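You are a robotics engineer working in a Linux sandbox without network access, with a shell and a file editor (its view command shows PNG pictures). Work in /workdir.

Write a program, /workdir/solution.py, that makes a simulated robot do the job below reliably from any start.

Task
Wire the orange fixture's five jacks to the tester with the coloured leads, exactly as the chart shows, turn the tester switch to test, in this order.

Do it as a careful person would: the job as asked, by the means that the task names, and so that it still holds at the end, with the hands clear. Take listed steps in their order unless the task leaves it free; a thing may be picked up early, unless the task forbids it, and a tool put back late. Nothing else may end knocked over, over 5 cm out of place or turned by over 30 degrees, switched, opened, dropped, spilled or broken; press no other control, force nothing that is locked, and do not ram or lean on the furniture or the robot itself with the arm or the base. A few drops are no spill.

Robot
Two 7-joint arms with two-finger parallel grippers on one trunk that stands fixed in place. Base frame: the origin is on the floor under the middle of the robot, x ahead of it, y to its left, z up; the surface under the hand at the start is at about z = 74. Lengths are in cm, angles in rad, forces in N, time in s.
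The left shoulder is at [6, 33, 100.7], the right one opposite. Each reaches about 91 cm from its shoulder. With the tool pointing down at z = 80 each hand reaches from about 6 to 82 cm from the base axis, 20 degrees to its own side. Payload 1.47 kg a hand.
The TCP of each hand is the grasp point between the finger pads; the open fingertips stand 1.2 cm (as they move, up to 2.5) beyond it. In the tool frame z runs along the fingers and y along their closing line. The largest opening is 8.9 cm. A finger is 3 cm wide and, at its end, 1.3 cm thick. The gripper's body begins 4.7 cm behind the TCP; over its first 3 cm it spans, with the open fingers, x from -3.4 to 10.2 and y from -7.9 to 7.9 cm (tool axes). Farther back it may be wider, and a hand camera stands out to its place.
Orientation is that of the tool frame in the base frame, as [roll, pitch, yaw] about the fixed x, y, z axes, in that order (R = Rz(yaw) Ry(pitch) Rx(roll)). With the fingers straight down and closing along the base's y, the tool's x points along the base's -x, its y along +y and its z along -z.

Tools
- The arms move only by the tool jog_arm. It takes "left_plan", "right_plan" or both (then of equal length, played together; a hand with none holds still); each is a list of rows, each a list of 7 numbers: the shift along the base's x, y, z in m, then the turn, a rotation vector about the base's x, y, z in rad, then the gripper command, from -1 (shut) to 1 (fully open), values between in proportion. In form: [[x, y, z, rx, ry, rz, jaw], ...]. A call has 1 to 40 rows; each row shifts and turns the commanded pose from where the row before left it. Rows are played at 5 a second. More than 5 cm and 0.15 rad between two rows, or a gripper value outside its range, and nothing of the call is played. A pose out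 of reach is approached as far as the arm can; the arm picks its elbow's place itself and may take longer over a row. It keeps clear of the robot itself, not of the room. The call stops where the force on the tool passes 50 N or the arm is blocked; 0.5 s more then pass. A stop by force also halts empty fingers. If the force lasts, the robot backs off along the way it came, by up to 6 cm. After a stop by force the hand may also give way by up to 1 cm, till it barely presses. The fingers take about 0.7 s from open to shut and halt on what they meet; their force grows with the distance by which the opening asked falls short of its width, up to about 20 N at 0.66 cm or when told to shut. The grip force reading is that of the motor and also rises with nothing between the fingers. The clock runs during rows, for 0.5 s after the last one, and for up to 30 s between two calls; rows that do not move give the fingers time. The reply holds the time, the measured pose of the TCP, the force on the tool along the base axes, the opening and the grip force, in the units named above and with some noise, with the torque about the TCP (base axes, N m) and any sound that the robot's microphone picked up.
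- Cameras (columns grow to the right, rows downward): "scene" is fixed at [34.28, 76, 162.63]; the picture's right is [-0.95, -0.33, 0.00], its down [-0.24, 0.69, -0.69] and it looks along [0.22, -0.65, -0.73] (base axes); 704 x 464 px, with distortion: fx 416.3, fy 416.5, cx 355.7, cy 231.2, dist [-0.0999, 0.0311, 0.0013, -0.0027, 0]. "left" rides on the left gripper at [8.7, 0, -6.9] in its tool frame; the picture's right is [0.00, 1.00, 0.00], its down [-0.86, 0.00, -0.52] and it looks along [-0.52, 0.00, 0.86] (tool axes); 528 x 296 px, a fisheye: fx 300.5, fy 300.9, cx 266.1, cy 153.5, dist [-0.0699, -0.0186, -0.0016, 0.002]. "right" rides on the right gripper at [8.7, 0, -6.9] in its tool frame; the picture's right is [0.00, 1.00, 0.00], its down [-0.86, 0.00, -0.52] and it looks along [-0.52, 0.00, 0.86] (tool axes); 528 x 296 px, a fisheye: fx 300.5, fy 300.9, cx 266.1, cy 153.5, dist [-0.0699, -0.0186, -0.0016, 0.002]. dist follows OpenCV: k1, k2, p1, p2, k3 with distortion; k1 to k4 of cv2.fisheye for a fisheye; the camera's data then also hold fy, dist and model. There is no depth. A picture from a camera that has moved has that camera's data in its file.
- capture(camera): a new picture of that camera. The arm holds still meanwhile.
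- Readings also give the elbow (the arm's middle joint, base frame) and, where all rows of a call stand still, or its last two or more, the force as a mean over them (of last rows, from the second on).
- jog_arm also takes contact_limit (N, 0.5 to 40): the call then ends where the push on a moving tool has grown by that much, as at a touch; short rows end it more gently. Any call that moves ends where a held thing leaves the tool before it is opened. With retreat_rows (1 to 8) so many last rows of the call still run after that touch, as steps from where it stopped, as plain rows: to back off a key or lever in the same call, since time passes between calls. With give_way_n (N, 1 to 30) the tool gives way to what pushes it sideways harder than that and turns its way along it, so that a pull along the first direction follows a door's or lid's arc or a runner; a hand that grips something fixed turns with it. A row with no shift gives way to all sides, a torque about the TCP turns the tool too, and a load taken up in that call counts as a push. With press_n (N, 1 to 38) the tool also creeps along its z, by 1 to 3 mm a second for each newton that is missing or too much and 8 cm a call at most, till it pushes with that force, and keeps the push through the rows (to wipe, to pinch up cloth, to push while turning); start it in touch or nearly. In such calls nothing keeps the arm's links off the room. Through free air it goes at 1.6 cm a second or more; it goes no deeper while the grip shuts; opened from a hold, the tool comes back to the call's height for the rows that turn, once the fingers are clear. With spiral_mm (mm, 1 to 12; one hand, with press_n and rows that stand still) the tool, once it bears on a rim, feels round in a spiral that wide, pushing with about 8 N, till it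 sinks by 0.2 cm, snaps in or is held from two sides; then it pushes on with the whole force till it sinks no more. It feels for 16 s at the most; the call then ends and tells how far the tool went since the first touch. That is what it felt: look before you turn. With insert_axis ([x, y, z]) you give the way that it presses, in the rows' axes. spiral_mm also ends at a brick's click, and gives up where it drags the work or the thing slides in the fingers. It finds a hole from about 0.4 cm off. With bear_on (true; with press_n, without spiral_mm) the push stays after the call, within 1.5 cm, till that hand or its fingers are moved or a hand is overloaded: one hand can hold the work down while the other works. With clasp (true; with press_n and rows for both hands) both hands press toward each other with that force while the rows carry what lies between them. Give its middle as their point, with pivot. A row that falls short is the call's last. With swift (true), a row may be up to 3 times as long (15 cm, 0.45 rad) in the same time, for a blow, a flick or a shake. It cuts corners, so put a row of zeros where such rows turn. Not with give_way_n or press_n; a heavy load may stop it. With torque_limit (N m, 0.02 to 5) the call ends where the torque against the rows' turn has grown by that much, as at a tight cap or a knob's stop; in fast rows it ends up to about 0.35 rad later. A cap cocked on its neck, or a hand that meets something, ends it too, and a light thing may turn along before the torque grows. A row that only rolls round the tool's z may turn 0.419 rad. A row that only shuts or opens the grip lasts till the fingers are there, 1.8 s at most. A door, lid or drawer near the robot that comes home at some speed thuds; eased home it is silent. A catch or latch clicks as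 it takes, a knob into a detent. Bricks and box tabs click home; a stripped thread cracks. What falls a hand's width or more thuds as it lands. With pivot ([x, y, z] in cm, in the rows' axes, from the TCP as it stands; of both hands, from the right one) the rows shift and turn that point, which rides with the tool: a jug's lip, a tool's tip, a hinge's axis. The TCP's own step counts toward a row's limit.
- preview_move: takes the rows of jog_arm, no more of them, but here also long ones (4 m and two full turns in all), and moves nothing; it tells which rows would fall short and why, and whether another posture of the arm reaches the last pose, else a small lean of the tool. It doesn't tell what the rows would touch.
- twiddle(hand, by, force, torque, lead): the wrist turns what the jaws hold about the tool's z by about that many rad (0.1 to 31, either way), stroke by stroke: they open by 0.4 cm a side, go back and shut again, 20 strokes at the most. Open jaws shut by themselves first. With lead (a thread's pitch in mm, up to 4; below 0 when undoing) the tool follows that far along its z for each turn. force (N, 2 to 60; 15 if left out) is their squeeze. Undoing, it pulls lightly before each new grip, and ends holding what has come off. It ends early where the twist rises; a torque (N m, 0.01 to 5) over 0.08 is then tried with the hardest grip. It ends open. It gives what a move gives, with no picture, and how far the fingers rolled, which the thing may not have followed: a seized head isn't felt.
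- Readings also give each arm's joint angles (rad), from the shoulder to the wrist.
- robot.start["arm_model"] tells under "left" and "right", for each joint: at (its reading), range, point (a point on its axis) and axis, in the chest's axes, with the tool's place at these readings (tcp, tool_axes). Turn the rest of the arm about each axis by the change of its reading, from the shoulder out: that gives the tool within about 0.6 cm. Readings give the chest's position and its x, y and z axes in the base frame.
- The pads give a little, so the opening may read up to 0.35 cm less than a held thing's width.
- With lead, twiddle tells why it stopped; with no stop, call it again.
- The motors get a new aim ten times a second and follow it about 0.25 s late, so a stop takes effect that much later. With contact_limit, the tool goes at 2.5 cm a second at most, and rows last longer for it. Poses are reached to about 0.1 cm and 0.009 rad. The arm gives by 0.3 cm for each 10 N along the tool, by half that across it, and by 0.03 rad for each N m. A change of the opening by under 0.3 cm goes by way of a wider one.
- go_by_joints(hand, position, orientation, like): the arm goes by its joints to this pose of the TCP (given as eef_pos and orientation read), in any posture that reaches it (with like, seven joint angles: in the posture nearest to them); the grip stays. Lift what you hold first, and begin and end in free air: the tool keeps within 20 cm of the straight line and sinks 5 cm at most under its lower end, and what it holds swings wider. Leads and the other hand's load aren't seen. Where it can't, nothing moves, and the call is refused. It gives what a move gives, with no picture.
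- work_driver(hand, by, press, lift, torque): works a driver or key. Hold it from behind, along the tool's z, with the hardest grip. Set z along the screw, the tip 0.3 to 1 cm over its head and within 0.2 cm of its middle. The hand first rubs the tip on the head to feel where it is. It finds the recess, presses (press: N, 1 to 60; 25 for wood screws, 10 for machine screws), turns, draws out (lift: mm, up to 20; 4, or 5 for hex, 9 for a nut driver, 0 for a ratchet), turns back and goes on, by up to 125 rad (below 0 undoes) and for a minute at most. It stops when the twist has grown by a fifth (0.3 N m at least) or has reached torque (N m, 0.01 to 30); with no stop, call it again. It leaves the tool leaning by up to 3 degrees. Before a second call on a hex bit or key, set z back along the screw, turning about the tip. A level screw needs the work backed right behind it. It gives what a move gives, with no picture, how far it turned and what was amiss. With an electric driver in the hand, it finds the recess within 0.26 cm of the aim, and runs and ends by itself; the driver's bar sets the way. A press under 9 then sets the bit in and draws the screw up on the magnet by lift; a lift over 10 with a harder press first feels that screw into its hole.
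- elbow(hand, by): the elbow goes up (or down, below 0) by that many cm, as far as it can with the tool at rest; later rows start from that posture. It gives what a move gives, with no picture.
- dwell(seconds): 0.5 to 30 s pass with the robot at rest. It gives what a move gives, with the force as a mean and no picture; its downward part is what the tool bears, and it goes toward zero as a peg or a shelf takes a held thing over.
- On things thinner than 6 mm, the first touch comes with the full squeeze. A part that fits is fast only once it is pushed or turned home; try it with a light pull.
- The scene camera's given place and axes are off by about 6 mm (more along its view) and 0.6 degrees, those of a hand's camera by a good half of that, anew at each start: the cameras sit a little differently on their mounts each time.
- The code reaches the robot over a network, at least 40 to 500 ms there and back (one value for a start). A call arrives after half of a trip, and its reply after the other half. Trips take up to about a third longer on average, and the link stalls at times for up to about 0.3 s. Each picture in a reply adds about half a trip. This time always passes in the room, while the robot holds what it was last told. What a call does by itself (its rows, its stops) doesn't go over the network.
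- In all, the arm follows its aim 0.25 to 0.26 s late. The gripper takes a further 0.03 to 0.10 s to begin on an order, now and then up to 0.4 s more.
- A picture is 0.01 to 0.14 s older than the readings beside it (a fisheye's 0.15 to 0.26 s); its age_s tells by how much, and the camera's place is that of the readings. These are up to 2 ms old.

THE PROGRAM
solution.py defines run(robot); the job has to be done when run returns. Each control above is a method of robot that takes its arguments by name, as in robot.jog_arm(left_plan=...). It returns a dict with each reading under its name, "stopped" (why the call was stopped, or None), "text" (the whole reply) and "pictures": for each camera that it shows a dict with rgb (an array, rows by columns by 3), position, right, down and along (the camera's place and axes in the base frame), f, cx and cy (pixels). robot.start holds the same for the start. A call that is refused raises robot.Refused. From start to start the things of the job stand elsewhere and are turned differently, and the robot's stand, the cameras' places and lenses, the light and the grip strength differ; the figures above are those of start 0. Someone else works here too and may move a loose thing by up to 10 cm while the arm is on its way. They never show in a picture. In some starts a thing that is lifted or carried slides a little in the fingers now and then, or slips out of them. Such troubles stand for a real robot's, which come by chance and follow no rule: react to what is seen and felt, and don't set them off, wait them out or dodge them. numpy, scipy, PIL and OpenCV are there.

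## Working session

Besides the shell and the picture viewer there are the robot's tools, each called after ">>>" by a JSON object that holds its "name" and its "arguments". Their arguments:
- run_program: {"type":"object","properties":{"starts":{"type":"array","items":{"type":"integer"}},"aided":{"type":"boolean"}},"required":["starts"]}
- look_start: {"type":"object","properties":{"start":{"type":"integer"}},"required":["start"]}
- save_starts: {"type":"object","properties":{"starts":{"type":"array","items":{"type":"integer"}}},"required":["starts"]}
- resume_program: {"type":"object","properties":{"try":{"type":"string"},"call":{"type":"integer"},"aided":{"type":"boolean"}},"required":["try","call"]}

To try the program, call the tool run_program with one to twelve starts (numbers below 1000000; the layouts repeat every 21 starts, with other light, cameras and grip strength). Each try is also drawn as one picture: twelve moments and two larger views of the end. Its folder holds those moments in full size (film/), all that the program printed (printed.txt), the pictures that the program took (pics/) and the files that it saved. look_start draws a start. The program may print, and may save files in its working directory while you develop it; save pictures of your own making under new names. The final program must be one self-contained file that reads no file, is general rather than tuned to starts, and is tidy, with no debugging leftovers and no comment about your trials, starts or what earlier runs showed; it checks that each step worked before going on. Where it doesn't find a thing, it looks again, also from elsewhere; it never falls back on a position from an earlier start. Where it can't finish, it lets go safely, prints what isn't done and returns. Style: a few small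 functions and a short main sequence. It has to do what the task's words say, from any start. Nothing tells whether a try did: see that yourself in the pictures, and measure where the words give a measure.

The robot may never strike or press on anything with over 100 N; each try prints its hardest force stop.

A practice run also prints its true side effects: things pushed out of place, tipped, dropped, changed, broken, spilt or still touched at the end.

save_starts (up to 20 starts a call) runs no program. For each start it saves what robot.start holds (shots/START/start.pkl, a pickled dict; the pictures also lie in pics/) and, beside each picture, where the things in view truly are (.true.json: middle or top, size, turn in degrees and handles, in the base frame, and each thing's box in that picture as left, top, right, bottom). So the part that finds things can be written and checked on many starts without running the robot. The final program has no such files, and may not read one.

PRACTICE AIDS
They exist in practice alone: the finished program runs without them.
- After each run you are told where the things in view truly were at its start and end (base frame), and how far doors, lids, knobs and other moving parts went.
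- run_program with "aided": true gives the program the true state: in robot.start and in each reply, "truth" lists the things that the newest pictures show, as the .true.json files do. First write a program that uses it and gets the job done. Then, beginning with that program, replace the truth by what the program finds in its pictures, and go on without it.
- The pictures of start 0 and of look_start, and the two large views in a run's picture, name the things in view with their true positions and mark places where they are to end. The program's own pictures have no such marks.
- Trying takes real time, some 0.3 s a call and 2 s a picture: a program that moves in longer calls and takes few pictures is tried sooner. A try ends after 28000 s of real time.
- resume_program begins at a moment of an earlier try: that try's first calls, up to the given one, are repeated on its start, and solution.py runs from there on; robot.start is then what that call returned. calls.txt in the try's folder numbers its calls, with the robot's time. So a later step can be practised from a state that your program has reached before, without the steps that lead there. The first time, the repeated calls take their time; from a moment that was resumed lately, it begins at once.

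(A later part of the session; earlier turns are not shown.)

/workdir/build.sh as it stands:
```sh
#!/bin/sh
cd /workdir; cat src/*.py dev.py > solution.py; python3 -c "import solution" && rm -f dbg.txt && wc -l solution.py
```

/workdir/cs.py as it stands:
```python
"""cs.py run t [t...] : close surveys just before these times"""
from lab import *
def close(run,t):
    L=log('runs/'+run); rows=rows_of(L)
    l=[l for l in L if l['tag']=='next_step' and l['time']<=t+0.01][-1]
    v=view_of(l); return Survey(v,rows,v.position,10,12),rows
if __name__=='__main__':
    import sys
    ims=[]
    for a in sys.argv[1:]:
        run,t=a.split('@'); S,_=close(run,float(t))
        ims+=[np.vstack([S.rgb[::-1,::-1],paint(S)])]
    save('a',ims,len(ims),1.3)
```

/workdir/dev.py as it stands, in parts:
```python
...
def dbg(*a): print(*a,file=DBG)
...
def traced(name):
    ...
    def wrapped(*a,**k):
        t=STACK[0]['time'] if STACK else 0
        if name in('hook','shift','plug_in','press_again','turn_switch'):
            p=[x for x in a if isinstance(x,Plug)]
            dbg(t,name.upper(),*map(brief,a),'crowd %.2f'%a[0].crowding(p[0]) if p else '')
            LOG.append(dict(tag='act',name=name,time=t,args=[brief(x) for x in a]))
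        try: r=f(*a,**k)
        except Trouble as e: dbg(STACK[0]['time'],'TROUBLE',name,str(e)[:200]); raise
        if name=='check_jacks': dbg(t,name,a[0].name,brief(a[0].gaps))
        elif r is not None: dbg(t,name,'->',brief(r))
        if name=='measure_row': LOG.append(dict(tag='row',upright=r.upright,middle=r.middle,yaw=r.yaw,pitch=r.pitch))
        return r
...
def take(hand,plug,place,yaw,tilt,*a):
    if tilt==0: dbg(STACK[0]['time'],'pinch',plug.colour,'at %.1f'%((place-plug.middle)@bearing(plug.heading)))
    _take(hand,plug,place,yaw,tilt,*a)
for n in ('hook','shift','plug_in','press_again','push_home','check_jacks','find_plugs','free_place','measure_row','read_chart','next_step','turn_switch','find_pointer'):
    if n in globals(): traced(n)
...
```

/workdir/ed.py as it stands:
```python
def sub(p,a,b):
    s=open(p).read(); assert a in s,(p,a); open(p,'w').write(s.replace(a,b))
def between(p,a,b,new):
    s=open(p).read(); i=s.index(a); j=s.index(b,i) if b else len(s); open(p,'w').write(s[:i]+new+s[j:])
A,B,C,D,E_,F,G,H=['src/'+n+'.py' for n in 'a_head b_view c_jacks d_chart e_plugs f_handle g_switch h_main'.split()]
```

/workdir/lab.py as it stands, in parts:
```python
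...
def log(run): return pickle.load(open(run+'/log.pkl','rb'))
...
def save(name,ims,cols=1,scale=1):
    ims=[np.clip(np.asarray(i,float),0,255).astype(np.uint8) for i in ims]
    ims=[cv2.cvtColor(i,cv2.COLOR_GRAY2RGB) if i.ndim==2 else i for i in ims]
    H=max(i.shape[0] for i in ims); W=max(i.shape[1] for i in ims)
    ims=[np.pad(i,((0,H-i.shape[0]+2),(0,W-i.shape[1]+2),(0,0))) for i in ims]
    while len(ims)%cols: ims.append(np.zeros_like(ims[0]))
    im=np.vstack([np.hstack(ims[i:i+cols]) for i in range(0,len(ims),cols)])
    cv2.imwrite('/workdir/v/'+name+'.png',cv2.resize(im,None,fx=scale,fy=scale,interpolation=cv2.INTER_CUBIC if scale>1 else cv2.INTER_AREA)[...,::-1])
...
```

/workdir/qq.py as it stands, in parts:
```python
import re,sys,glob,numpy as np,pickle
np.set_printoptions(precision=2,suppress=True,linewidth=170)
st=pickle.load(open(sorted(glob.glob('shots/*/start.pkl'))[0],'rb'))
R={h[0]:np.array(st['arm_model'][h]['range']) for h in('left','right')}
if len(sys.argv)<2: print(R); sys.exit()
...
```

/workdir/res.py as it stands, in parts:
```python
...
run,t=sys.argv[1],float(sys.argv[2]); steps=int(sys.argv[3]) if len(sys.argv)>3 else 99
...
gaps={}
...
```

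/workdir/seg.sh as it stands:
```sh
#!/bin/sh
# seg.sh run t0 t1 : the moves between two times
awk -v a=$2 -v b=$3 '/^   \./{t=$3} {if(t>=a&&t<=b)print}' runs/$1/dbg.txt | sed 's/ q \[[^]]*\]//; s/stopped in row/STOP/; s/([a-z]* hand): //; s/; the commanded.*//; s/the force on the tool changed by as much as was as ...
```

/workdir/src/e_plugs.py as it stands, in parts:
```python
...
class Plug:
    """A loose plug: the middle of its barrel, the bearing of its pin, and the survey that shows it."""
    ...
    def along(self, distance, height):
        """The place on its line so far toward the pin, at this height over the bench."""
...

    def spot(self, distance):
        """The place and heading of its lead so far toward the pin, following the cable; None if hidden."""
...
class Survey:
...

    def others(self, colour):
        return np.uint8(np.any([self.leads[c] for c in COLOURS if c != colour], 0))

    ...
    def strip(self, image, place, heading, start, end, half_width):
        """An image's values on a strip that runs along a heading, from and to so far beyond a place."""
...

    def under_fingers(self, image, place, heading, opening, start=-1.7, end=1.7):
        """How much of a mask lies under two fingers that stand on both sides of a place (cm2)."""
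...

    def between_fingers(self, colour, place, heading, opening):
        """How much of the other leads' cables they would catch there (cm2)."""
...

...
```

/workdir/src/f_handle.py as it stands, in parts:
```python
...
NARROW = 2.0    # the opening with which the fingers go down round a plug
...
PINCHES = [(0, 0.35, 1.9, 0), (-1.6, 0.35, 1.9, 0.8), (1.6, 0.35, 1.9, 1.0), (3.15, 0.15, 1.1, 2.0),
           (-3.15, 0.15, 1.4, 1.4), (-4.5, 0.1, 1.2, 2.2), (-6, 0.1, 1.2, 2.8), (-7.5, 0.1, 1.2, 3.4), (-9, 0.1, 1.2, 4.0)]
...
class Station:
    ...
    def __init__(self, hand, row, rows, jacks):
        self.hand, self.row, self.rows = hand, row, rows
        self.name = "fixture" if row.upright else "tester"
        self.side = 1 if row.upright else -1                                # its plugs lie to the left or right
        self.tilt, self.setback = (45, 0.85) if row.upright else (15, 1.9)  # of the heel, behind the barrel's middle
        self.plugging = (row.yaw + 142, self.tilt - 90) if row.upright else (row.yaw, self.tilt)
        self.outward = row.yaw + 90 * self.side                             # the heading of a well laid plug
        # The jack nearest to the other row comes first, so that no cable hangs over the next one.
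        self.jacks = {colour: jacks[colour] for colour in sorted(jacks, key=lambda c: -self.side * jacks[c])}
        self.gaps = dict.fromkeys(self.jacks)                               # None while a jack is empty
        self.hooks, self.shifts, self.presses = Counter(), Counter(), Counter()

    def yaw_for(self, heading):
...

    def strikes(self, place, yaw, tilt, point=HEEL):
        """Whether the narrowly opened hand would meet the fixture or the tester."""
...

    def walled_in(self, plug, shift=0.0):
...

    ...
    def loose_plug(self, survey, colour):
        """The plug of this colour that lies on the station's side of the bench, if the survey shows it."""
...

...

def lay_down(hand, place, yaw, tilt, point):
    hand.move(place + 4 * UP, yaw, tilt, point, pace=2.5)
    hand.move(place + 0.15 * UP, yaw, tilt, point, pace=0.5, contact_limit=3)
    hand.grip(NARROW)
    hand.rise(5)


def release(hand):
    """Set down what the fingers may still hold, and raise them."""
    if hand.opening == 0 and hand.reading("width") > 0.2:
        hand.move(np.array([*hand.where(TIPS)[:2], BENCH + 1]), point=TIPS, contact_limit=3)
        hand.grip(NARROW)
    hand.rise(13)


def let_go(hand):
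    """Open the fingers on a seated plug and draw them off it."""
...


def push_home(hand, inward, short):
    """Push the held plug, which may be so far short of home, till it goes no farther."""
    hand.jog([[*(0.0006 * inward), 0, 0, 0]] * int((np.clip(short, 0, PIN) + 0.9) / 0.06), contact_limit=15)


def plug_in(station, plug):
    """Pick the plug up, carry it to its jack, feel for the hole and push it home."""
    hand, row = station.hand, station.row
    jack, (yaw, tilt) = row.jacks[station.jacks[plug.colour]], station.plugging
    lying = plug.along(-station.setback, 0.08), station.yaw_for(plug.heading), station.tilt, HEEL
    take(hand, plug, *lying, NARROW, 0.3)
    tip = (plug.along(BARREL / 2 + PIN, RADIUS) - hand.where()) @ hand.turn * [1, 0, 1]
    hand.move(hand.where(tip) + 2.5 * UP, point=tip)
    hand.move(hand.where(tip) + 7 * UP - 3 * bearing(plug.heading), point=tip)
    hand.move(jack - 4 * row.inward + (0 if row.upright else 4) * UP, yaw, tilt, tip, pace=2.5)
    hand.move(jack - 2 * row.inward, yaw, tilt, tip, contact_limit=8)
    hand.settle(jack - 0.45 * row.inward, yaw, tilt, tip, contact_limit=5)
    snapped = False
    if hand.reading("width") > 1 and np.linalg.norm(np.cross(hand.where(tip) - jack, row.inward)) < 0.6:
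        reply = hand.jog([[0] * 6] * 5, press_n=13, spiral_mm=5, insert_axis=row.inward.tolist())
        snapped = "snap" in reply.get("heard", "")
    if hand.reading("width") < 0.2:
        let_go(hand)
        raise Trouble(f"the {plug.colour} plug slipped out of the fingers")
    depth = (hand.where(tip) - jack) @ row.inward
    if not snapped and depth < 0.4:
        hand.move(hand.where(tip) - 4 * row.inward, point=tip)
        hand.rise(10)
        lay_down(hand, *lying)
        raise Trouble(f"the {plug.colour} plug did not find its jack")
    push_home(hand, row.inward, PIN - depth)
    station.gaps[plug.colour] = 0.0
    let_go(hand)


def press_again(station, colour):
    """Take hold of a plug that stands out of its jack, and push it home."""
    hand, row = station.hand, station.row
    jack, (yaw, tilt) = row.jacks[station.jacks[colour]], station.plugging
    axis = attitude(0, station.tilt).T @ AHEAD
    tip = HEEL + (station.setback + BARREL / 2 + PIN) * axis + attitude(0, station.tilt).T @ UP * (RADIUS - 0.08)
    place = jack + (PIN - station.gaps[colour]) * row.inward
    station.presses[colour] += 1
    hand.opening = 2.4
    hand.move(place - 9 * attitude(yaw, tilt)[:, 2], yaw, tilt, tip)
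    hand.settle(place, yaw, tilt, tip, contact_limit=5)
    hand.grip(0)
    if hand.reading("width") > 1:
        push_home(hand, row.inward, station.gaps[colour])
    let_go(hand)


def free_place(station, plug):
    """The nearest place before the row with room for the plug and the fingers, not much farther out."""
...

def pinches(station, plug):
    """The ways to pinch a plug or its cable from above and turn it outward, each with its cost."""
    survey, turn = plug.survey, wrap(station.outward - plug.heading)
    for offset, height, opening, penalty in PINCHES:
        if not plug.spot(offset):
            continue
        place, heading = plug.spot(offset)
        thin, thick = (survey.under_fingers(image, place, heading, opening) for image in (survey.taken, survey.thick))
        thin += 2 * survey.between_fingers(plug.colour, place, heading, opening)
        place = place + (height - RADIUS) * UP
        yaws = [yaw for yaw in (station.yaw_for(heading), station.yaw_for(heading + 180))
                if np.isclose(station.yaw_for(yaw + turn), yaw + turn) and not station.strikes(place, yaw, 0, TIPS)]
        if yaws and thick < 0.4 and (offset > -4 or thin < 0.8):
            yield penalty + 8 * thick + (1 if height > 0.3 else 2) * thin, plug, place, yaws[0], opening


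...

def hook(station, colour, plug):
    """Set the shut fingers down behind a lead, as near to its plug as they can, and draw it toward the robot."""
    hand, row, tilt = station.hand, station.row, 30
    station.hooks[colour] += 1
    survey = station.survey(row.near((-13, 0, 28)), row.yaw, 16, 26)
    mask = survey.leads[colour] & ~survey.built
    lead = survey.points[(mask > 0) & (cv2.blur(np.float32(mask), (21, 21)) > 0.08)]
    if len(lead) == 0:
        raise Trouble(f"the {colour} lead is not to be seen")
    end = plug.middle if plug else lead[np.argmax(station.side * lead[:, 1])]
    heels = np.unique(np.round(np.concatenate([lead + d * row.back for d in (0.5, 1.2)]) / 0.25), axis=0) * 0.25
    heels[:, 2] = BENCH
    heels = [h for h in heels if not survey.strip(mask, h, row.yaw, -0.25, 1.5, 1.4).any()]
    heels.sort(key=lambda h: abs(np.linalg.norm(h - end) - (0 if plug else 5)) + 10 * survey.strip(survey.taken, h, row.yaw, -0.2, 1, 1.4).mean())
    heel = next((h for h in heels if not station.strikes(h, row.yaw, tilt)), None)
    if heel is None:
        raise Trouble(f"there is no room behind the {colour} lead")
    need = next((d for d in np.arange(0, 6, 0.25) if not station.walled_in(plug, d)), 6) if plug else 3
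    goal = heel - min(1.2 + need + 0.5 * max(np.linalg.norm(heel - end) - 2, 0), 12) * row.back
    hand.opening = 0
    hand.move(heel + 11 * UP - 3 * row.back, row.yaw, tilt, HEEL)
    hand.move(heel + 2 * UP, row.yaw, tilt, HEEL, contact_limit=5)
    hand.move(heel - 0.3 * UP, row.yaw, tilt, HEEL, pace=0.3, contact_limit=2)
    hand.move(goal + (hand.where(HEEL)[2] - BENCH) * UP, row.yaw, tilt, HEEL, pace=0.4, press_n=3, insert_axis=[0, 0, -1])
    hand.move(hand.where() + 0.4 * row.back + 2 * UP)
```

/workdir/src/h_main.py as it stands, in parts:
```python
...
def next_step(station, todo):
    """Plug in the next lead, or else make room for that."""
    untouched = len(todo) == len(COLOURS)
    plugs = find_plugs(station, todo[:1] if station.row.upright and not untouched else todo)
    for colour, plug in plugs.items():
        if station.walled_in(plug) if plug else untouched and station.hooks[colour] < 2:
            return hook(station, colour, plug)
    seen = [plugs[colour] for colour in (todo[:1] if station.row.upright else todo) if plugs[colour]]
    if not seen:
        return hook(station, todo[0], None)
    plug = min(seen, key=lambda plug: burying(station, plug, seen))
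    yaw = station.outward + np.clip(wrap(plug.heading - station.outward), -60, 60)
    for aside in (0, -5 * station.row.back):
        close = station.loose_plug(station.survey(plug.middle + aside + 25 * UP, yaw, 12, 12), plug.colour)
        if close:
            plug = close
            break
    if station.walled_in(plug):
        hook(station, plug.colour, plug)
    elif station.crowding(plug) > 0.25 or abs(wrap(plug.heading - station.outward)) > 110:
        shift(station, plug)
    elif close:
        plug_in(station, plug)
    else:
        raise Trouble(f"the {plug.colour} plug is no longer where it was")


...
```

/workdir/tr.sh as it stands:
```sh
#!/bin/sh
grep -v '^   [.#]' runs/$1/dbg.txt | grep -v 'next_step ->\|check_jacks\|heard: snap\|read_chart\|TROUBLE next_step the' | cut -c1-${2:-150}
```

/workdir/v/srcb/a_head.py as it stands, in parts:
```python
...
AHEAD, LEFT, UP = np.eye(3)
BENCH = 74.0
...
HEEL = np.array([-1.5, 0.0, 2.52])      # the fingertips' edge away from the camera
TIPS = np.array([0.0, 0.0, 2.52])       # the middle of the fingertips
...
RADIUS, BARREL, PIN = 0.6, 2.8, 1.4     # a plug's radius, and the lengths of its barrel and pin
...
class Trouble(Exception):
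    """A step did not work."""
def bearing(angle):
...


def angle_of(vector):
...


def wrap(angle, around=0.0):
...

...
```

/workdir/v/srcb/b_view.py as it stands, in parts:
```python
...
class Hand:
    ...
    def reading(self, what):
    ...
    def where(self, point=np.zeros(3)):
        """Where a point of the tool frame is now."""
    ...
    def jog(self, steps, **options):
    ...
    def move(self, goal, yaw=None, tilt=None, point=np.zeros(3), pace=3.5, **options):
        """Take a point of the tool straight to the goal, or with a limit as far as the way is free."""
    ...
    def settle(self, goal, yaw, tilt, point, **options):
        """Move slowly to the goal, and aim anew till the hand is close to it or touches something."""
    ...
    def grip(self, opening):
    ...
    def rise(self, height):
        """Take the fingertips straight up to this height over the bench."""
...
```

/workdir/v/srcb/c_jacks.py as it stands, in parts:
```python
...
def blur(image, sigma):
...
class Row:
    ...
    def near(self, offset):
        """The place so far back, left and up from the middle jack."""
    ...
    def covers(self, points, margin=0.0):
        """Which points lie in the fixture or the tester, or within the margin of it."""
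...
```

View /workdir/v/a.png

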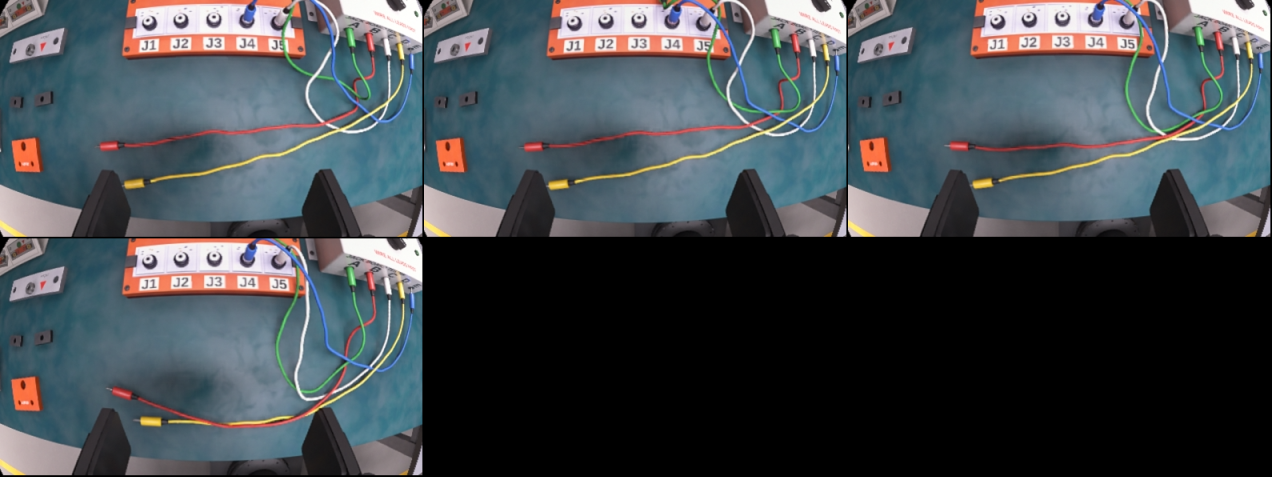

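```bash
cd /workdir && grep -c 'HOOK.*None' runs/02[12]*/dbg.txt | grep -v ':0'; python3 - <<'E'
import re,glob,numpy as np
F=[]
for f in glob.glob('runs/02[12]*/dbg.txt'):
    ls=open(f).read().split('\n')
    for k,l in enumerate(ls):
        if ' HOOK ' in l:
            seq=[]
            for l2 in ls[k+1:]:
                if 'check_jacks' in l2: break
                if l2.startswith('   . ') and ' w 0.0' in l2: seq.append(l2)
            F.append(np.array(re.search(r'F \[([^\]]*)\]',seq[3])[1].split(),float))
print(np.round(np.percentile(F,[0,50,90,100],axis=0),1),len(F))
E
python3 - <<'E'
from ed import *
between(F,'def pinches(','def hook(','''def pinches(station, plug, kinds=PINCHES):
    """The ways to pinch a plug or its cable from above and turn it outward, each with its cost."""
    survey, turn = plug.survey, wrap(station.outward - plug.heading)
    for offset, height, opening, penalty in kinds:
        if not plug.spot(offset):
            continue
        place, heading = plug.spot(offset)
        thin, thick = (survey.under_fingers(image, place, heading, opening) for image in (survey.taken, survey.thick))
        thin += 2 * survey.between_fingers(plug.colour, place, heading, opening)
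        place = place + (height - RADIUS) * UP
        yaws = [yaw for yaw in (station.yaw_for(heading), station.yaw_for(heading + 180))
                if np.isclose(station.yaw_for(yaw + turn), yaw + turn) and not station.strikes(place, yaw, 0, TIPS)]
        if yaws and thick < 0.4 and (offset > -4 or thin < 0.8):
            yield penalty + 8 * thick + (1 if height > 0.3 else 2) * thin, plug, place, yaws[0], opening


def carry_clear(station, plug, place, yaw, opening):
    """Pinch the lead at this place and lay it down so that its plug points outward where there is room."""
    turn = wrap(station.outward - plug.heading)
    goal = free_place(station, plug) + Rotation.from_euler("z", turn, degrees=True).apply(place - plug.middle)
    take(station.hand, plug, place, yaw, 0, TIPS, opening, 0.62)
    station.hand.rise(4.5)
    lay_down(station.hand, goal, yaw + turn, 0, TIPS)


def shift(station, plug):
    """Move a crowded plug, or else one that lies against it."""
    tried = station.shifts[plug.colour] % 4
    station.shifts[plug.colour] += 1
    loose = [station.loose_plug(plug.survey, colour) for colour, gap in station.gaps.items() if gap is None]
    group = [plug] + [p for p in loose if p and p.colour != plug.colour and np.linalg.norm(p.middle - plug.middle) < 5]
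    ways = sorted((way for p in group for way in pinches(station, p)), key=lambda way: way[0] + 1.5 * (way[1] is not plug))
    if tried < min(len(ways), 3):
        carry_clear(station, *ways[tried][1:])
    else:
        hook(station, min(group, key=lambda p: p.middle @ station.row.back))


def fetch(station, colour):
    """Draw a lead whose plug isn't seen into the open, by the outermost part of it that is."""
    survey = station.survey(station.row.near((-13, 0, 28)), station.row.yaw, 16, 26)
    lead = survey.cable(colour)
    end = lead[np.argmax(station.side * lead[:, 1] + 0.3 * lead @ station.row.back)]
    plug = Plug(colour, end, angle_of(end - lead[np.linalg.norm(lead - end, axis=1) < 5].mean(0)), survey)
    ways = sorted(pinches(station, plug, PINCHES[-4:]), key=lambda way: way[0])
    station.shifts[colour] += 1
    if ways and station.shifts[colour] % 3:
        carry_clear(station, *ways[0][1:])
    else:
        hook(station, plug, 3)


''')
between(F,'def hook(',None,'''def hook(station, plug, extra=0):
    """Set the shut fingers down behind a lead, as near to its plug as they can, and draw it toward the robot."""
    hand, row, tilt = station.hand, station.row, 30
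    station.hooks[plug.colour] += 1
    survey = station.survey(row.near((-13, 0, 28)), row.yaw, 16, 26)
    lead, mask = survey.cable(plug.colour), survey.leads[plug.colour] & ~survey.built
    heels = np.unique(np.round(np.concatenate([lead + d * row.back for d in (0.5, 1.2)]) / 0.25), axis=0) * 0.25
    heels[:, 2] = BENCH
    heels = [h for h in heels if not survey.strip(mask, h, row.yaw, -0.25, 1.5, 1.4).any()]
    heels.sort(key=lambda h: abs(np.linalg.norm(h - plug.middle) - 1.5 * extra)
               + 10 * survey.strip(survey.taken, h, row.yaw, -0.2, 1, 1.4).mean())
    heel = next((h for h in heels if not station.strikes(h, row.yaw, tilt)), None)
    if heel is None:
        raise Trouble(f"there is no room behind the {plug.colour} lead")
    need = extra or next((d for d in np.arange(0, 6, 0.25) if not station.walled_in(plug, d)), 6)
    way = -min(1.2 + need + 0.5 * max(np.linalg.norm(heel - plug.middle) - 2, 0), 12) * row.back
    hand.opening = 0
    hand.move(heel + 11 * UP - 3 * row.back, row.yaw, tilt, HEEL)
    hand.move(heel + 2 * UP, row.yaw, tilt, HEEL, contact_limit=5)
    hand.move(heel - 0.3 * UP, row.yaw, tilt, HEEL, pace=0.3, contact_limit=2)
    start = hand.where(HEEL)
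    free = hand.move(start + way, row.yaw, tilt, HEEL, pace=0.4, press_n=3, insert_axis=[0, 0, -1], contact_limit=7)
    hand.move((hand.where(HEEL) + 0.4 * row.back if free else start) + 2 * UP, point=HEEL, contact_limit=7)
''')
sub(E_,'''    def others(self, colour):''','''    def cable(self, colour):
        """The places on the open bench that the lead of this colour covers."""
        mask = self.leads[colour] & ~self.built
        places = self.points[(mask > 0) & (cv2.blur(np.float32(mask), (21, 21)) > 0.08)]
        if len(places) == 0:
            raise Trouble(f"the {colour} lead is not to be seen")
        return places

    def others(self, colour):''')
between(F,'def lay_down(','def release(','''def lay_down(hand, place, yaw, tilt, point):
    """Carry the held lead to this place, or as far as it has slack, and let go of it on the bench."""
    if not hand.move(place + 4 * UP, yaw, tilt, point, contact_limit=4):
        place, yaw, tilt = np.array([*hand.where(point)[:2], place[2]]), None, None
    hand.move(place + 0.15 * UP, yaw, tilt, point, pace=0.5, contact_limit=3)
    hand.grip(NARROW)
    hand.rise(5)


''')
sub(H,'''        if station.walled_in(plug) if plug else untouched and station.hooks[colour] < 2:
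            return hook(station, colour, plug)
''','''        if plug and station.walled_in(plug):
            return hook(station, plug)
        if not plug and untouched and station.shifts[colour] < 2:
            return fetch(station, colour)
''')
sub(H,"return hook(station, todo[0], None)","return fetch(station, todo[0])")
sub(H,"hook(station, plug.colour, plug)","hook(station, plug)")
sub(F,"    station.hooks[plug.colour] += 1\n","")
sub(F,"self.hooks, self.shifts, self.presses = Counter(), Counter(), Counter()","self.shifts, self.presses = Counter(), Counter()")
s=open('dev.py').read().replace("in('hook','shift',","in('hook','fetch','shift',").replace("for n in ('hook',","for n in ('hook','fetch',"); open('dev.py','w').write(s)
E
python3 res.py 023_start73 505
```

```text
[[-0.7 -2.1  0.7]
 [ 3.2 -0.2  3.4]
 [ 4.4  0.6  5.8]
 [ 4.9  0.8  7.4]] 46
983 solution.py
call 246 at 498.8 fixture
```

>>> {"name": "resume_program", "arguments": {"try": "023_start73", "call": 246}}

```text
start 73: the program ran to its end; ended at 1863 s after 668 calls; force stops 0; side effects: none; picture: runs/025_start73/film.png
truly, at the start (base frame, cm): red test lead middle [52.6, 5.8, 74.2]; red plug middle [52.6, 31.7, 74.6], turned -177.0 degrees; red plug middle [52.6, -20.1, 74.6], turned -2.0 degrees; yellow test lead middle [45.4, 15.8, 74.2]; yellow plug middle [44.9, 41.7, 74.6], turned -178.0 degrees; yellow plug middle [45.9, -10.1, 74.6], turned -8.0 degrees; green test lead middle [59.7, 10.8, 74.2]; green plug middle [58.9, 36.7, 74.6], turned 1.0 degrees; green plug middle [60.6, -15.1, 74.6], turned -178.0 degrees; blue test lead middle [48.9, 4.7, 74.2]; blue plug middle [49.1, 30.6, 74.6], turned -1.0 degrees; blue plug middle [48.7, -21.2, 74.6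], turned -1.0 degrees; white test lead middle [55.8, 6.2, 74.2]; white plug middle [56.0, 32.1, 74.6], turned -2.0 degrees; white plug middle [55.6, -19.7, 74.6], turned -1.0 degrees; tester switch middle [72.8, -7.0, 83.7], turned to 0.0 degrees (shut 0.0, open 90.0)
truly, at the end (base frame, cm): red test lead middle [51.2, 11.1, 75.2]; red plug middle [50.3, 33.6, 74.6], turned 162.0 degrees; red plug middle [66.4, -2.8, 77.8], turned 92.0 degrees; yellow test lead middle [50.7, 5.0, 74.9]; yellow plug middle [46.2, 29.5, 74.6], turned 4.0 degrees; yellow plug middle [66.4, -11.2, 77.8], turned -93.0 degrees; green test lead middle [64.3, 10.2, 76.9]; green plug middle [74.5, 13.9, 74.8], turned -30.0 degrees; green plug middle [66.3, 1.4, 77.8], turned -95.0 degrees; blue test lead middle [62.1, 4.8, 78.7]; blue plug middle [67.1, 16.8, 79.4], turned -63.0 degrees; blue plug middle [64.2, -16.6, 74.7], turned -136.0 degrees; white test lead middle [57.9, 7.4, 77.8]; white plug middle [67.1, 12.7, 79.4], turned -40.0 degrees; white plug middle [66.4, -7.0, 77.8], turned 94.0 degrees; tester switch middle [72.8, -7.0, 83.7], turned to 0.0 degrees (shut 0.0, open 90.0)
truly, parts that move: tester switch turns from 0 (shut) to 90 (open) degrees: 0 at the start, 0 to 0 on the way, 0 at the end
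Trying again, as the fingers did not get down beside the green plug.
Trying again, as the fingers did not get down beside the green plug.
Not done: the wiring and the switch, as these leads are not plugged into the fixture: green, yellow, red.
```

```bash
cd /workdir && ./tr.sh 025_start73 100 | grep -v 'find_plugs\|free_place\|TROUBLE next' | cut -c1-60 | paste - - - | head -16; python3 - <<'E'
from lab import *
L=log('runs/025_start73'); P=[l['picture']['rgb'] for l in L if l['tag'] in('fetch',)]
save('a',[P[i] for i in(0,1,2,3,6,-1)],3,0.8)
E
./seg.sh 025_start73 625 652 | grep -v '#'
```

```text
517.7 SHIFT fixture blue@[48.9, 29.5],90 crowd 0.43	523.8 pinch blue at 0.0	563.0 PLUG_IN fixture blue@[55.2, 29.6],86 crowd 0.00
635.3 FETCH fixture blue 	640.2 HOOK fixture blue@[70.2, 8.0],19 3 crowd 2.51	686.1 FETCH fixture blue 
691.0 HOOK fixture blue@[67.4, 8.0],16 3 crowd 0.60	739.6 FETCH fixture blue 	744.5 HOOK fixture blue@[70.2, 5.9],5 3 crowd 0.10
790.2 FETCH fixture blue 	795.1 HOOK fixture blue@[70.2, 6.1],9 3 crowd 0.90	841.2 FETCH fixture blue 
846.0 HOOK fixture blue@[70.2, 6.2],13 3 crowd 0.64	892.0 FETCH fixture blue 	897.6 HOOK fixture blue@[70.2, 6.2],16 3 crowd 0.29
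943.7 FETCH fixture blue 	948.5 HOOK fixture blue@[70.2, 6.2],15 3 crowd 0.50	994.4 FETCH fixture blue 
999.3 HOOK fixture blue@[70.2, 6.2],16 3 crowd 1.16	1045.1 FETCH fixture blue 	1049.8 HOOK fixture blue@[70.0, 6.1],11 3 crowd 2.19
1100.3 PLUG_IN fixture blue@[63.8, 5.8],15 crowd 0.00	1156.6 FETCH fixture green 	1166.1 pinch green at -8.2
1210.3 FETCH fixture green 	1215.0 HOOK fixture green@[62.5, 14.3],34 3 crowd 0.69	1261.2 FETCH fixture green 
1266.3 HOOK fixture green@[62.4, 14.4],31 3 crowd 1.38	1320.9 FETCH fixture green 	1330.2 pinch green at -4.4
1341.4 TROUBLE fetch the fingers did not get down beside the	1372.6 FETCH fixture green 	1377.6 HOOK fixture green@[62.3, 14.4],34 3 crowd 1.65
1432.9 FETCH fixture green 	1437.7 HOOK fixture green@[59.7, 14.0],16 3 crowd 1.51	1485.0 FETCH fixture green 
1494.5 pinch green at -5.6	1547.0 FETCH fixture green 	1551.9 HOOK fixture green@[61.8, 16.4],3 3 crowd 0.00
1603.5 FETCH fixture green 	1608.3 HOOK fixture green@[58.1, 15.3],21 3 crowd 0.74	1655.9 FETCH fixture green 
1665.3 pinch green at -4.9	1716.7 FETCH fixture green 	1725.9 pinch green at -4.2
1736.4 TROUBLE fetch the fingers did not get down beside the	1776.0 FETCH fixture green 	1781.5 HOOK fixture green@[61.4, 15.7],13 3 crowd 2.78
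   . l 629.0 [48.25 27.06 97.79] y-0 t31 F [-0.4 -0.8  0.1] w 8.89 
   . l 630.6 [48.27 27.09 97.8 ] y0 t31 F [ 0.5 -0.5 -0.2] w 8.89 
   . l 633.8 [38.22 31.08 97.81] y-0 t31 F [-0.2 -0.4 -0.9] w 8.89 
   . l 635.3 [38.26 31.07 97.83] y-0 t31 F [-0.7  0.5  0.6] w 8.89 
619.3 find_plugs -> blue:None
635.3 FETCH fixture blue 
   . l 638.7 [50.1  21.01 95.86] y0 t31 F [0. 0. 0.] w 8.89 
   . l 640.2 [50.08 21.06 95.84] y0 t31 F [ 0.4 -0.2  0. ] w 8.89 
640.2 HOOK fixture blue@[70.2, 8.0],19 3 crowd 2.51
   . l 642.8 [50.24 21.04 95.75] y0 t31 F [ 0.6 -0.4 -0.5] w 8.89 
   . l 644.3 [50.2  21.02 95.74] y0 t31 F [ 0.3  1.2 -0.1] w 8.89 
   . l 648.0 [53.69  2.73 88.01] y-0 t30 F [-0.3 -0.2 -0.5] w 0.0 
```

View /workdir/v/a.png

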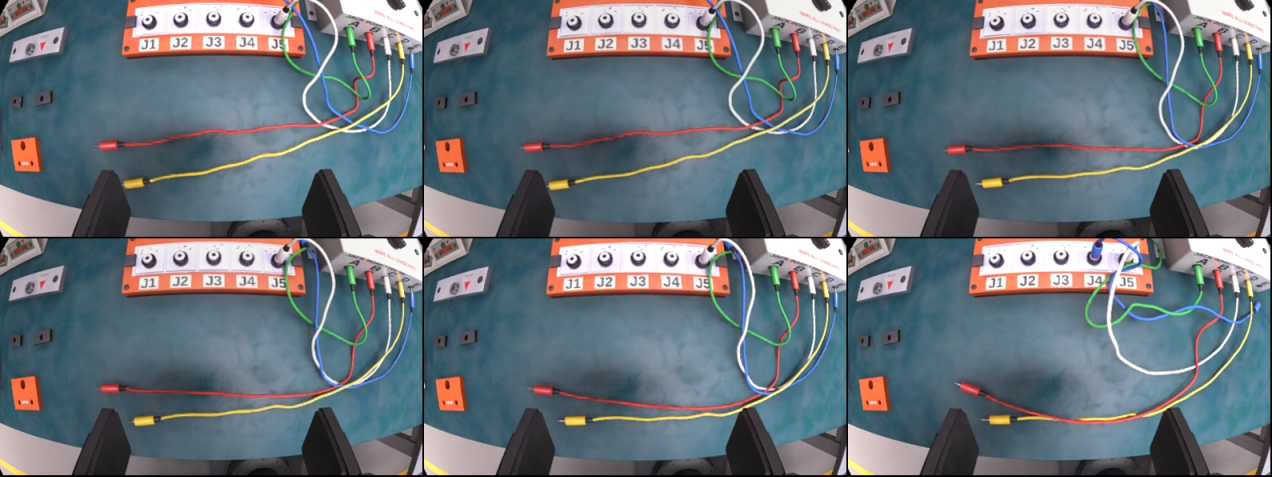

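```bash
cd /workdir && ./seg.sh 025_start73 562 620 130 | grep -v '#'; grep 'check_jacks f' runs/025_start73/dbg.txt | head -4; python3 - <<'E'
from lab import *
L=log('runs/025_start73'); P=[l['picture']['rgb'][::-1,::-1] for l in L if l['tag'] in('check_jacks',) and 540<l['time']<625]
save('a',P,2,1.1)
E
```

```text
   . l 563.0 [54.9  25.55 89.15] y87 t31 F [ 0.6  0.3 -0.2] w 8.87 
563.0 PLUG_IN fixture blue@[55.2, 29.6],86 crowd 0.00
   . l 565.5 [55.05 28.08 85.89] y87 t45 F [-0.1  1.  -0.3] w 1.98 
   . l 569.1 [54.98 27.98 79.04] y87 t45 F [0.1 0.2 0.3] w 1.98 
   . l 571.2 [54.97 27.98 76.93] y87 t45 F [ 0.6 -0.1  0.9] w 1.98 
   . l 572.8 [54.95 27.99 76.9 ] y87 t45 F [-0.1  0.2  0.5] w 1.2 
   . l 574.0 [54.9  27.98 79.39] y87 t45 F [ 0.2 -0.2  0.7] w 1.2 
   . l 575.5 [54.66 24.96 86.51] y87 t45 F [ 0.3 -0.3 -1.3] w 1.2 
   . l 579.8 [65.38 18.3  86.77] y142 t-45 F [-0.2  0.5 -0.7] w 1.2 
   . l 581.6 [65.3  18.17 84.64] y142 t-45 F [-0.2 -0.3  0.3] w 1.23 
   . l 583.4 [65.3  18.32 83.05] y142 t-45 F [ 0.1  0.  -1.4] w 1.23 
   . l 597.4 [64.83 17.7  80.97] y139 t-47 F [-0.4 -0.2  0.3] w 1.23 STOP 5 it sank and bears again, or is held from two sides
   . l 601.4 [64.95 17.56 80.86] y139 t-47 F [-3.3 -0.7 12.4] w 1.23 
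   . l 603.4 [64.92 17.57 80.88] y139 t-47 F [ 0.5 -0.1  0.1] w 2.62 
   . l 604.9 [61.57 20.55 84.01] y139 t-47 F [-0.9  0.4  0.3] w 2.61 
   . l 606.3 [61.44 20.48 88.77] y139 t-47 F [-0.2 -0.3 -0.3] w 2.61 
   . l 608.7 [58.58 25.28 94.92] y150 t-10 F [ 1.   0.7 -0.2] w 8.89 
   . l 610.2 [58.54 25.2  94.97] y150 t-10 F [-0.9  0.   0.9] w 8.89 
   . l 612.8 [55.51 13.26 94.87] y150 t-10 F [0.8 0.1 1. ] w 8.89 
   . l 614.3 [55.52 13.26 94.88] y150 t-10 F [ 0.  -0.2 -0.6] w 8.89 
   . l 617.8 [60.   30.58 94.94] y120 t-10 F [ 1.4 -0.4  1.3] w 8.89 
   . l 619.3 [60.   30.63 94.9 ] y120 t-10 F [-0.2  0.2  0.7] w 8.89 
604.9 check_jacks fixture white:0.05 blue:None green:None yellow:None red:None
501.5 check_jacks fixture white:0.00 blue:None green:None yellow:None red:None
546.9 check_jacks fixture white:0.00 blue:None green:None yellow:None red:None
604.9 check_jacks fixture white:0.05 blue:None green:None yellow:None red:None
659.3 check_jacks fixture white:0.05 blue:None green:None yellow:None red:None
```

View /workdir/v/a.png

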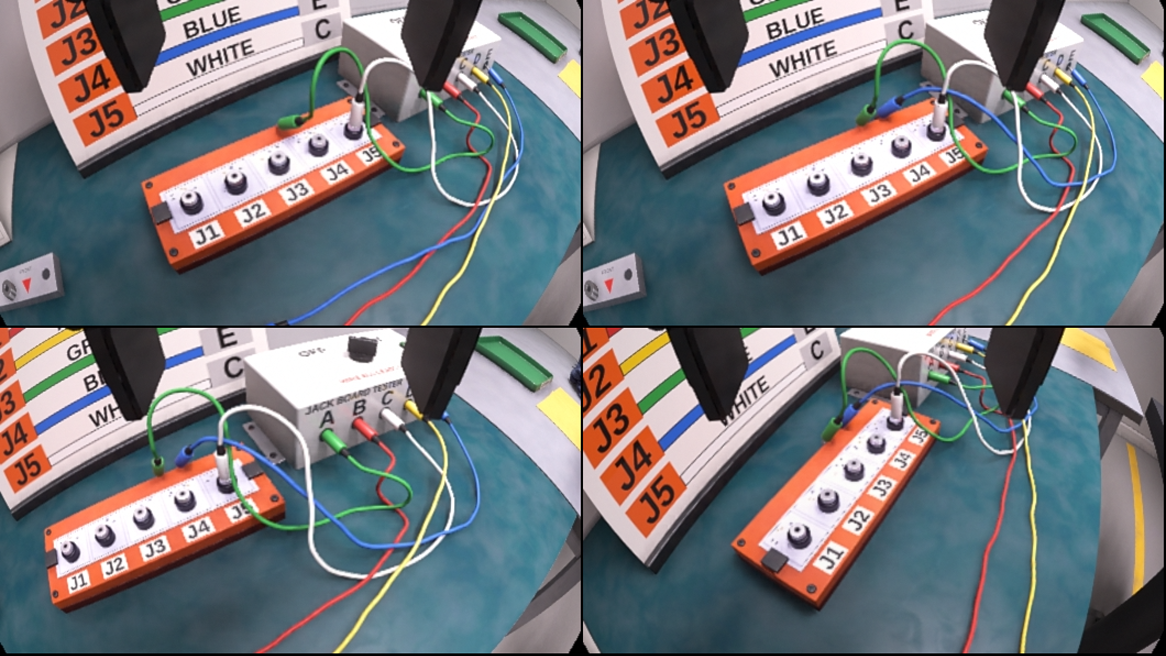

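```bash
cd /workdir && cat > sn.py <<'E'
import re,glob,sys,numpy as np,collections
c=collections.Counter(); D={'tester':[],'fixture':[]}
for f in sorted(glob.glob('runs/'+sys.argv[1]+'*/dbg.txt')):
    ls=open(f).read().split('\n')
    for k,l in enumerate(ls):
        if ' PLUG_IN ' in l:
            seq=[]
            for l2 in ls[k+1:]:
                if 'check_jacks' in l2: break
                seq.append(l2)
            sp=[j for j,s in enumerate(seq) if s.startswith('   . ') and re.search('sank|spiral|felt|feel|gave up|snap|click',s)]
            sn=[j for j,s in enumerate(seq) if 'heard' in s and 'snap' in s]
            if not sp: c['nospiral']+=1; print(f[5:-8],l[:40],'no spiral',sn); continue
            j=sp[0]; pos=lambda s:np.array(re.search(r'\[([^\]]*)\]',s)[1].split(),float); prev=[s for s in seq[:j] if s.startswith('   . ')][-1]
            d=pos(seq[j])-pos(prev); st=l.split()[2]; dt=float(seq[j].split()[2])-float(prev.split()[2])
            D[st].append([*(d[:2] if st=='fixture' else d[1:]),dt])
            key=(st,tuple(np.sign(np.array(sn,int)-j-1)) if sn else None); c[key]+=1
            if key[1]!=(0,): print(f[5:-8],l[:30],key[1],d.round(2),round(dt,1))
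print(c)
for s,d in D.items(): print(s,np.percentile(d,[0,5,50,95,100],axis=0).T.round(2).tolist())
E
python3 sn.py '02[1-5]'
```

```text
021_start59 180.9 PLUG_IN tester yellow@[6 (np.int64(1),) [ 1.78  0.07 -0.02] 3.1
021_start60 412.2 PLUG_IN fixture white@[4 None [-0.16 -0.15 -1.4 ] 4.8
022_start63 302.1 PLUG_IN tester blue@[43. None [ 1.49  0.05 -0.02] 3.2
022_start64 586.2 PLUG_IN fixture green@[5 (np.int64(1),) [ 0.03  0.   -1.83] 4.8
023_start73 436.3 PLUG_IN fixture white@[56.0, 31.9] no spiral []
025_start73 563.0 PLUG_IN fixture blue@[55 None [-0.47 -0.62 -2.08] 14.0
Counter({('tester', (np.int64(0),)): 88, ('fixture', (np.int64(0),)): 86, ('fixture', None): 2, ('tester', (np.int64(1),)): 1, ('tester', None): 1, ('fixture', (np.int64(1),)): 1, 'nospiral': 1})
tester [[-0.22, -0.13, 0.04, 0.11, 0.13], [-0.3, -0.13, 0.01, 0.1, 0.24], [3.1, 4.29, 4.8, 12.92, 17.7]]
fixture [[-0.47, -0.1, 0.01, 0.12, 0.25], [-0.62, -0.09, 0.01, 0.11, 0.18], [3.7, 4.5, 4.9, 11.28, 15.1]]
```

```bash
cd /workdir && python3 - <<'E'
from ed import *
between(F,'def push_home(','def press_again(','''def push_home(hand, inward, short):
    """Push the held plug, which may be so far short of home, till it goes no farther."""
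    return hand.jog([[*(0.0006 * inward), 0, 0, 0]] * int((np.clip(short, 0, PIN) + 0.9) / 0.06), contact_limit=15)


def insert(hand, jack, inward, tip):
    """Feel for the hole with the held plug's tip and push it in; tells whether it snapped home."""
    if hand.reading("width") < 1 or np.linalg.norm(np.cross(hand.where(tip) - jack, inward)) > 0.6:
        return False
    replies = [hand.jog([[0] * 6] * 5, press_n=13, spiral_mm=5, insert_axis=inward.tolist())]
    depth = (hand.where(tip) - jack) @ inward
    if depth > 0.2:
        replies.append(push_home(hand, inward, PIN - depth))
    return any("snap" in str(reply.get("heard")) for reply in replies)


def plug_in(station, plug):
    """Pick the plug up, carry it to its jack and put it in; if that fails, lay it back."""
    hand, row = station.hand, station.row
    jack, (yaw, tilt) = row.jacks[station.jacks[plug.colour]], station.plugging
    lying = plug.along(-station.setback, 0.08), station.yaw_for(plug.heading), station.tilt, HEEL
    take(hand, plug, *lying, NARROW, 0.3)
    tip = (plug.along(BARREL / 2 + PIN, RADIUS) - hand.where()) @ hand.turn * [1, 0, 1]
    hand.move(hand.where(tip) + 2.5 * UP, point=tip)
    hand.move(hand.where(tip) + 7 * UP - 3 * bearing(plug.heading), point=tip)
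    hand.move(jack - 4 * row.inward + (0 if row.upright else 4) * UP, yaw, tilt, tip, pace=2.5)
    hand.move(jack - 2 * row.inward, yaw, tilt, tip, contact_limit=8)
    hand.settle(jack - 0.45 * row.inward, yaw, tilt, tip, contact_limit=5)
    if insert(hand, jack, row.inward, tip):
        station.gaps[plug.colour] = 0.0
        return let_go(hand)
    hand.move(hand.where(tip) - 5 * row.inward, point=tip)
    if hand.reading("width") < 0.2:
        raise Trouble(f"the {plug.colour} plug slipped out of the fingers")
    hand.rise(10)
    lay_down(hand, *lying)
    raise Trouble(f"the {plug.colour} plug did not snap into its jack")


''')
sub('dev.py',"'press_again','push_home',","'press_again',")
E
./build.sh; cat > sum.sh <<'E'
#!/bin/sh
# sum.sh NNN : one line per try
for d in runs/$1_*; do echo "${d#runs/} $(grep -c ' PLUG_IN' $d/dbg.txt)P $(grep -c ' SHIFT' $d/dbg.txt)S $(grep -c ' HOOK' $d/dbg.txt)H $(grep -c ' FETCH' $d/dbg.txt)F $(grep -c ' PRESS_' $d/dbg.txt)R $(grep -c 'out of reach' $d/dbg.txt)reach $(grep 'heard' $d/dbg.txt | grep -v 'snap\|click' | sort | uniq -c | tr -s ' \n' ' ')"; done
E
chmod +x sum.sh
```

```text
987 solution.py
```

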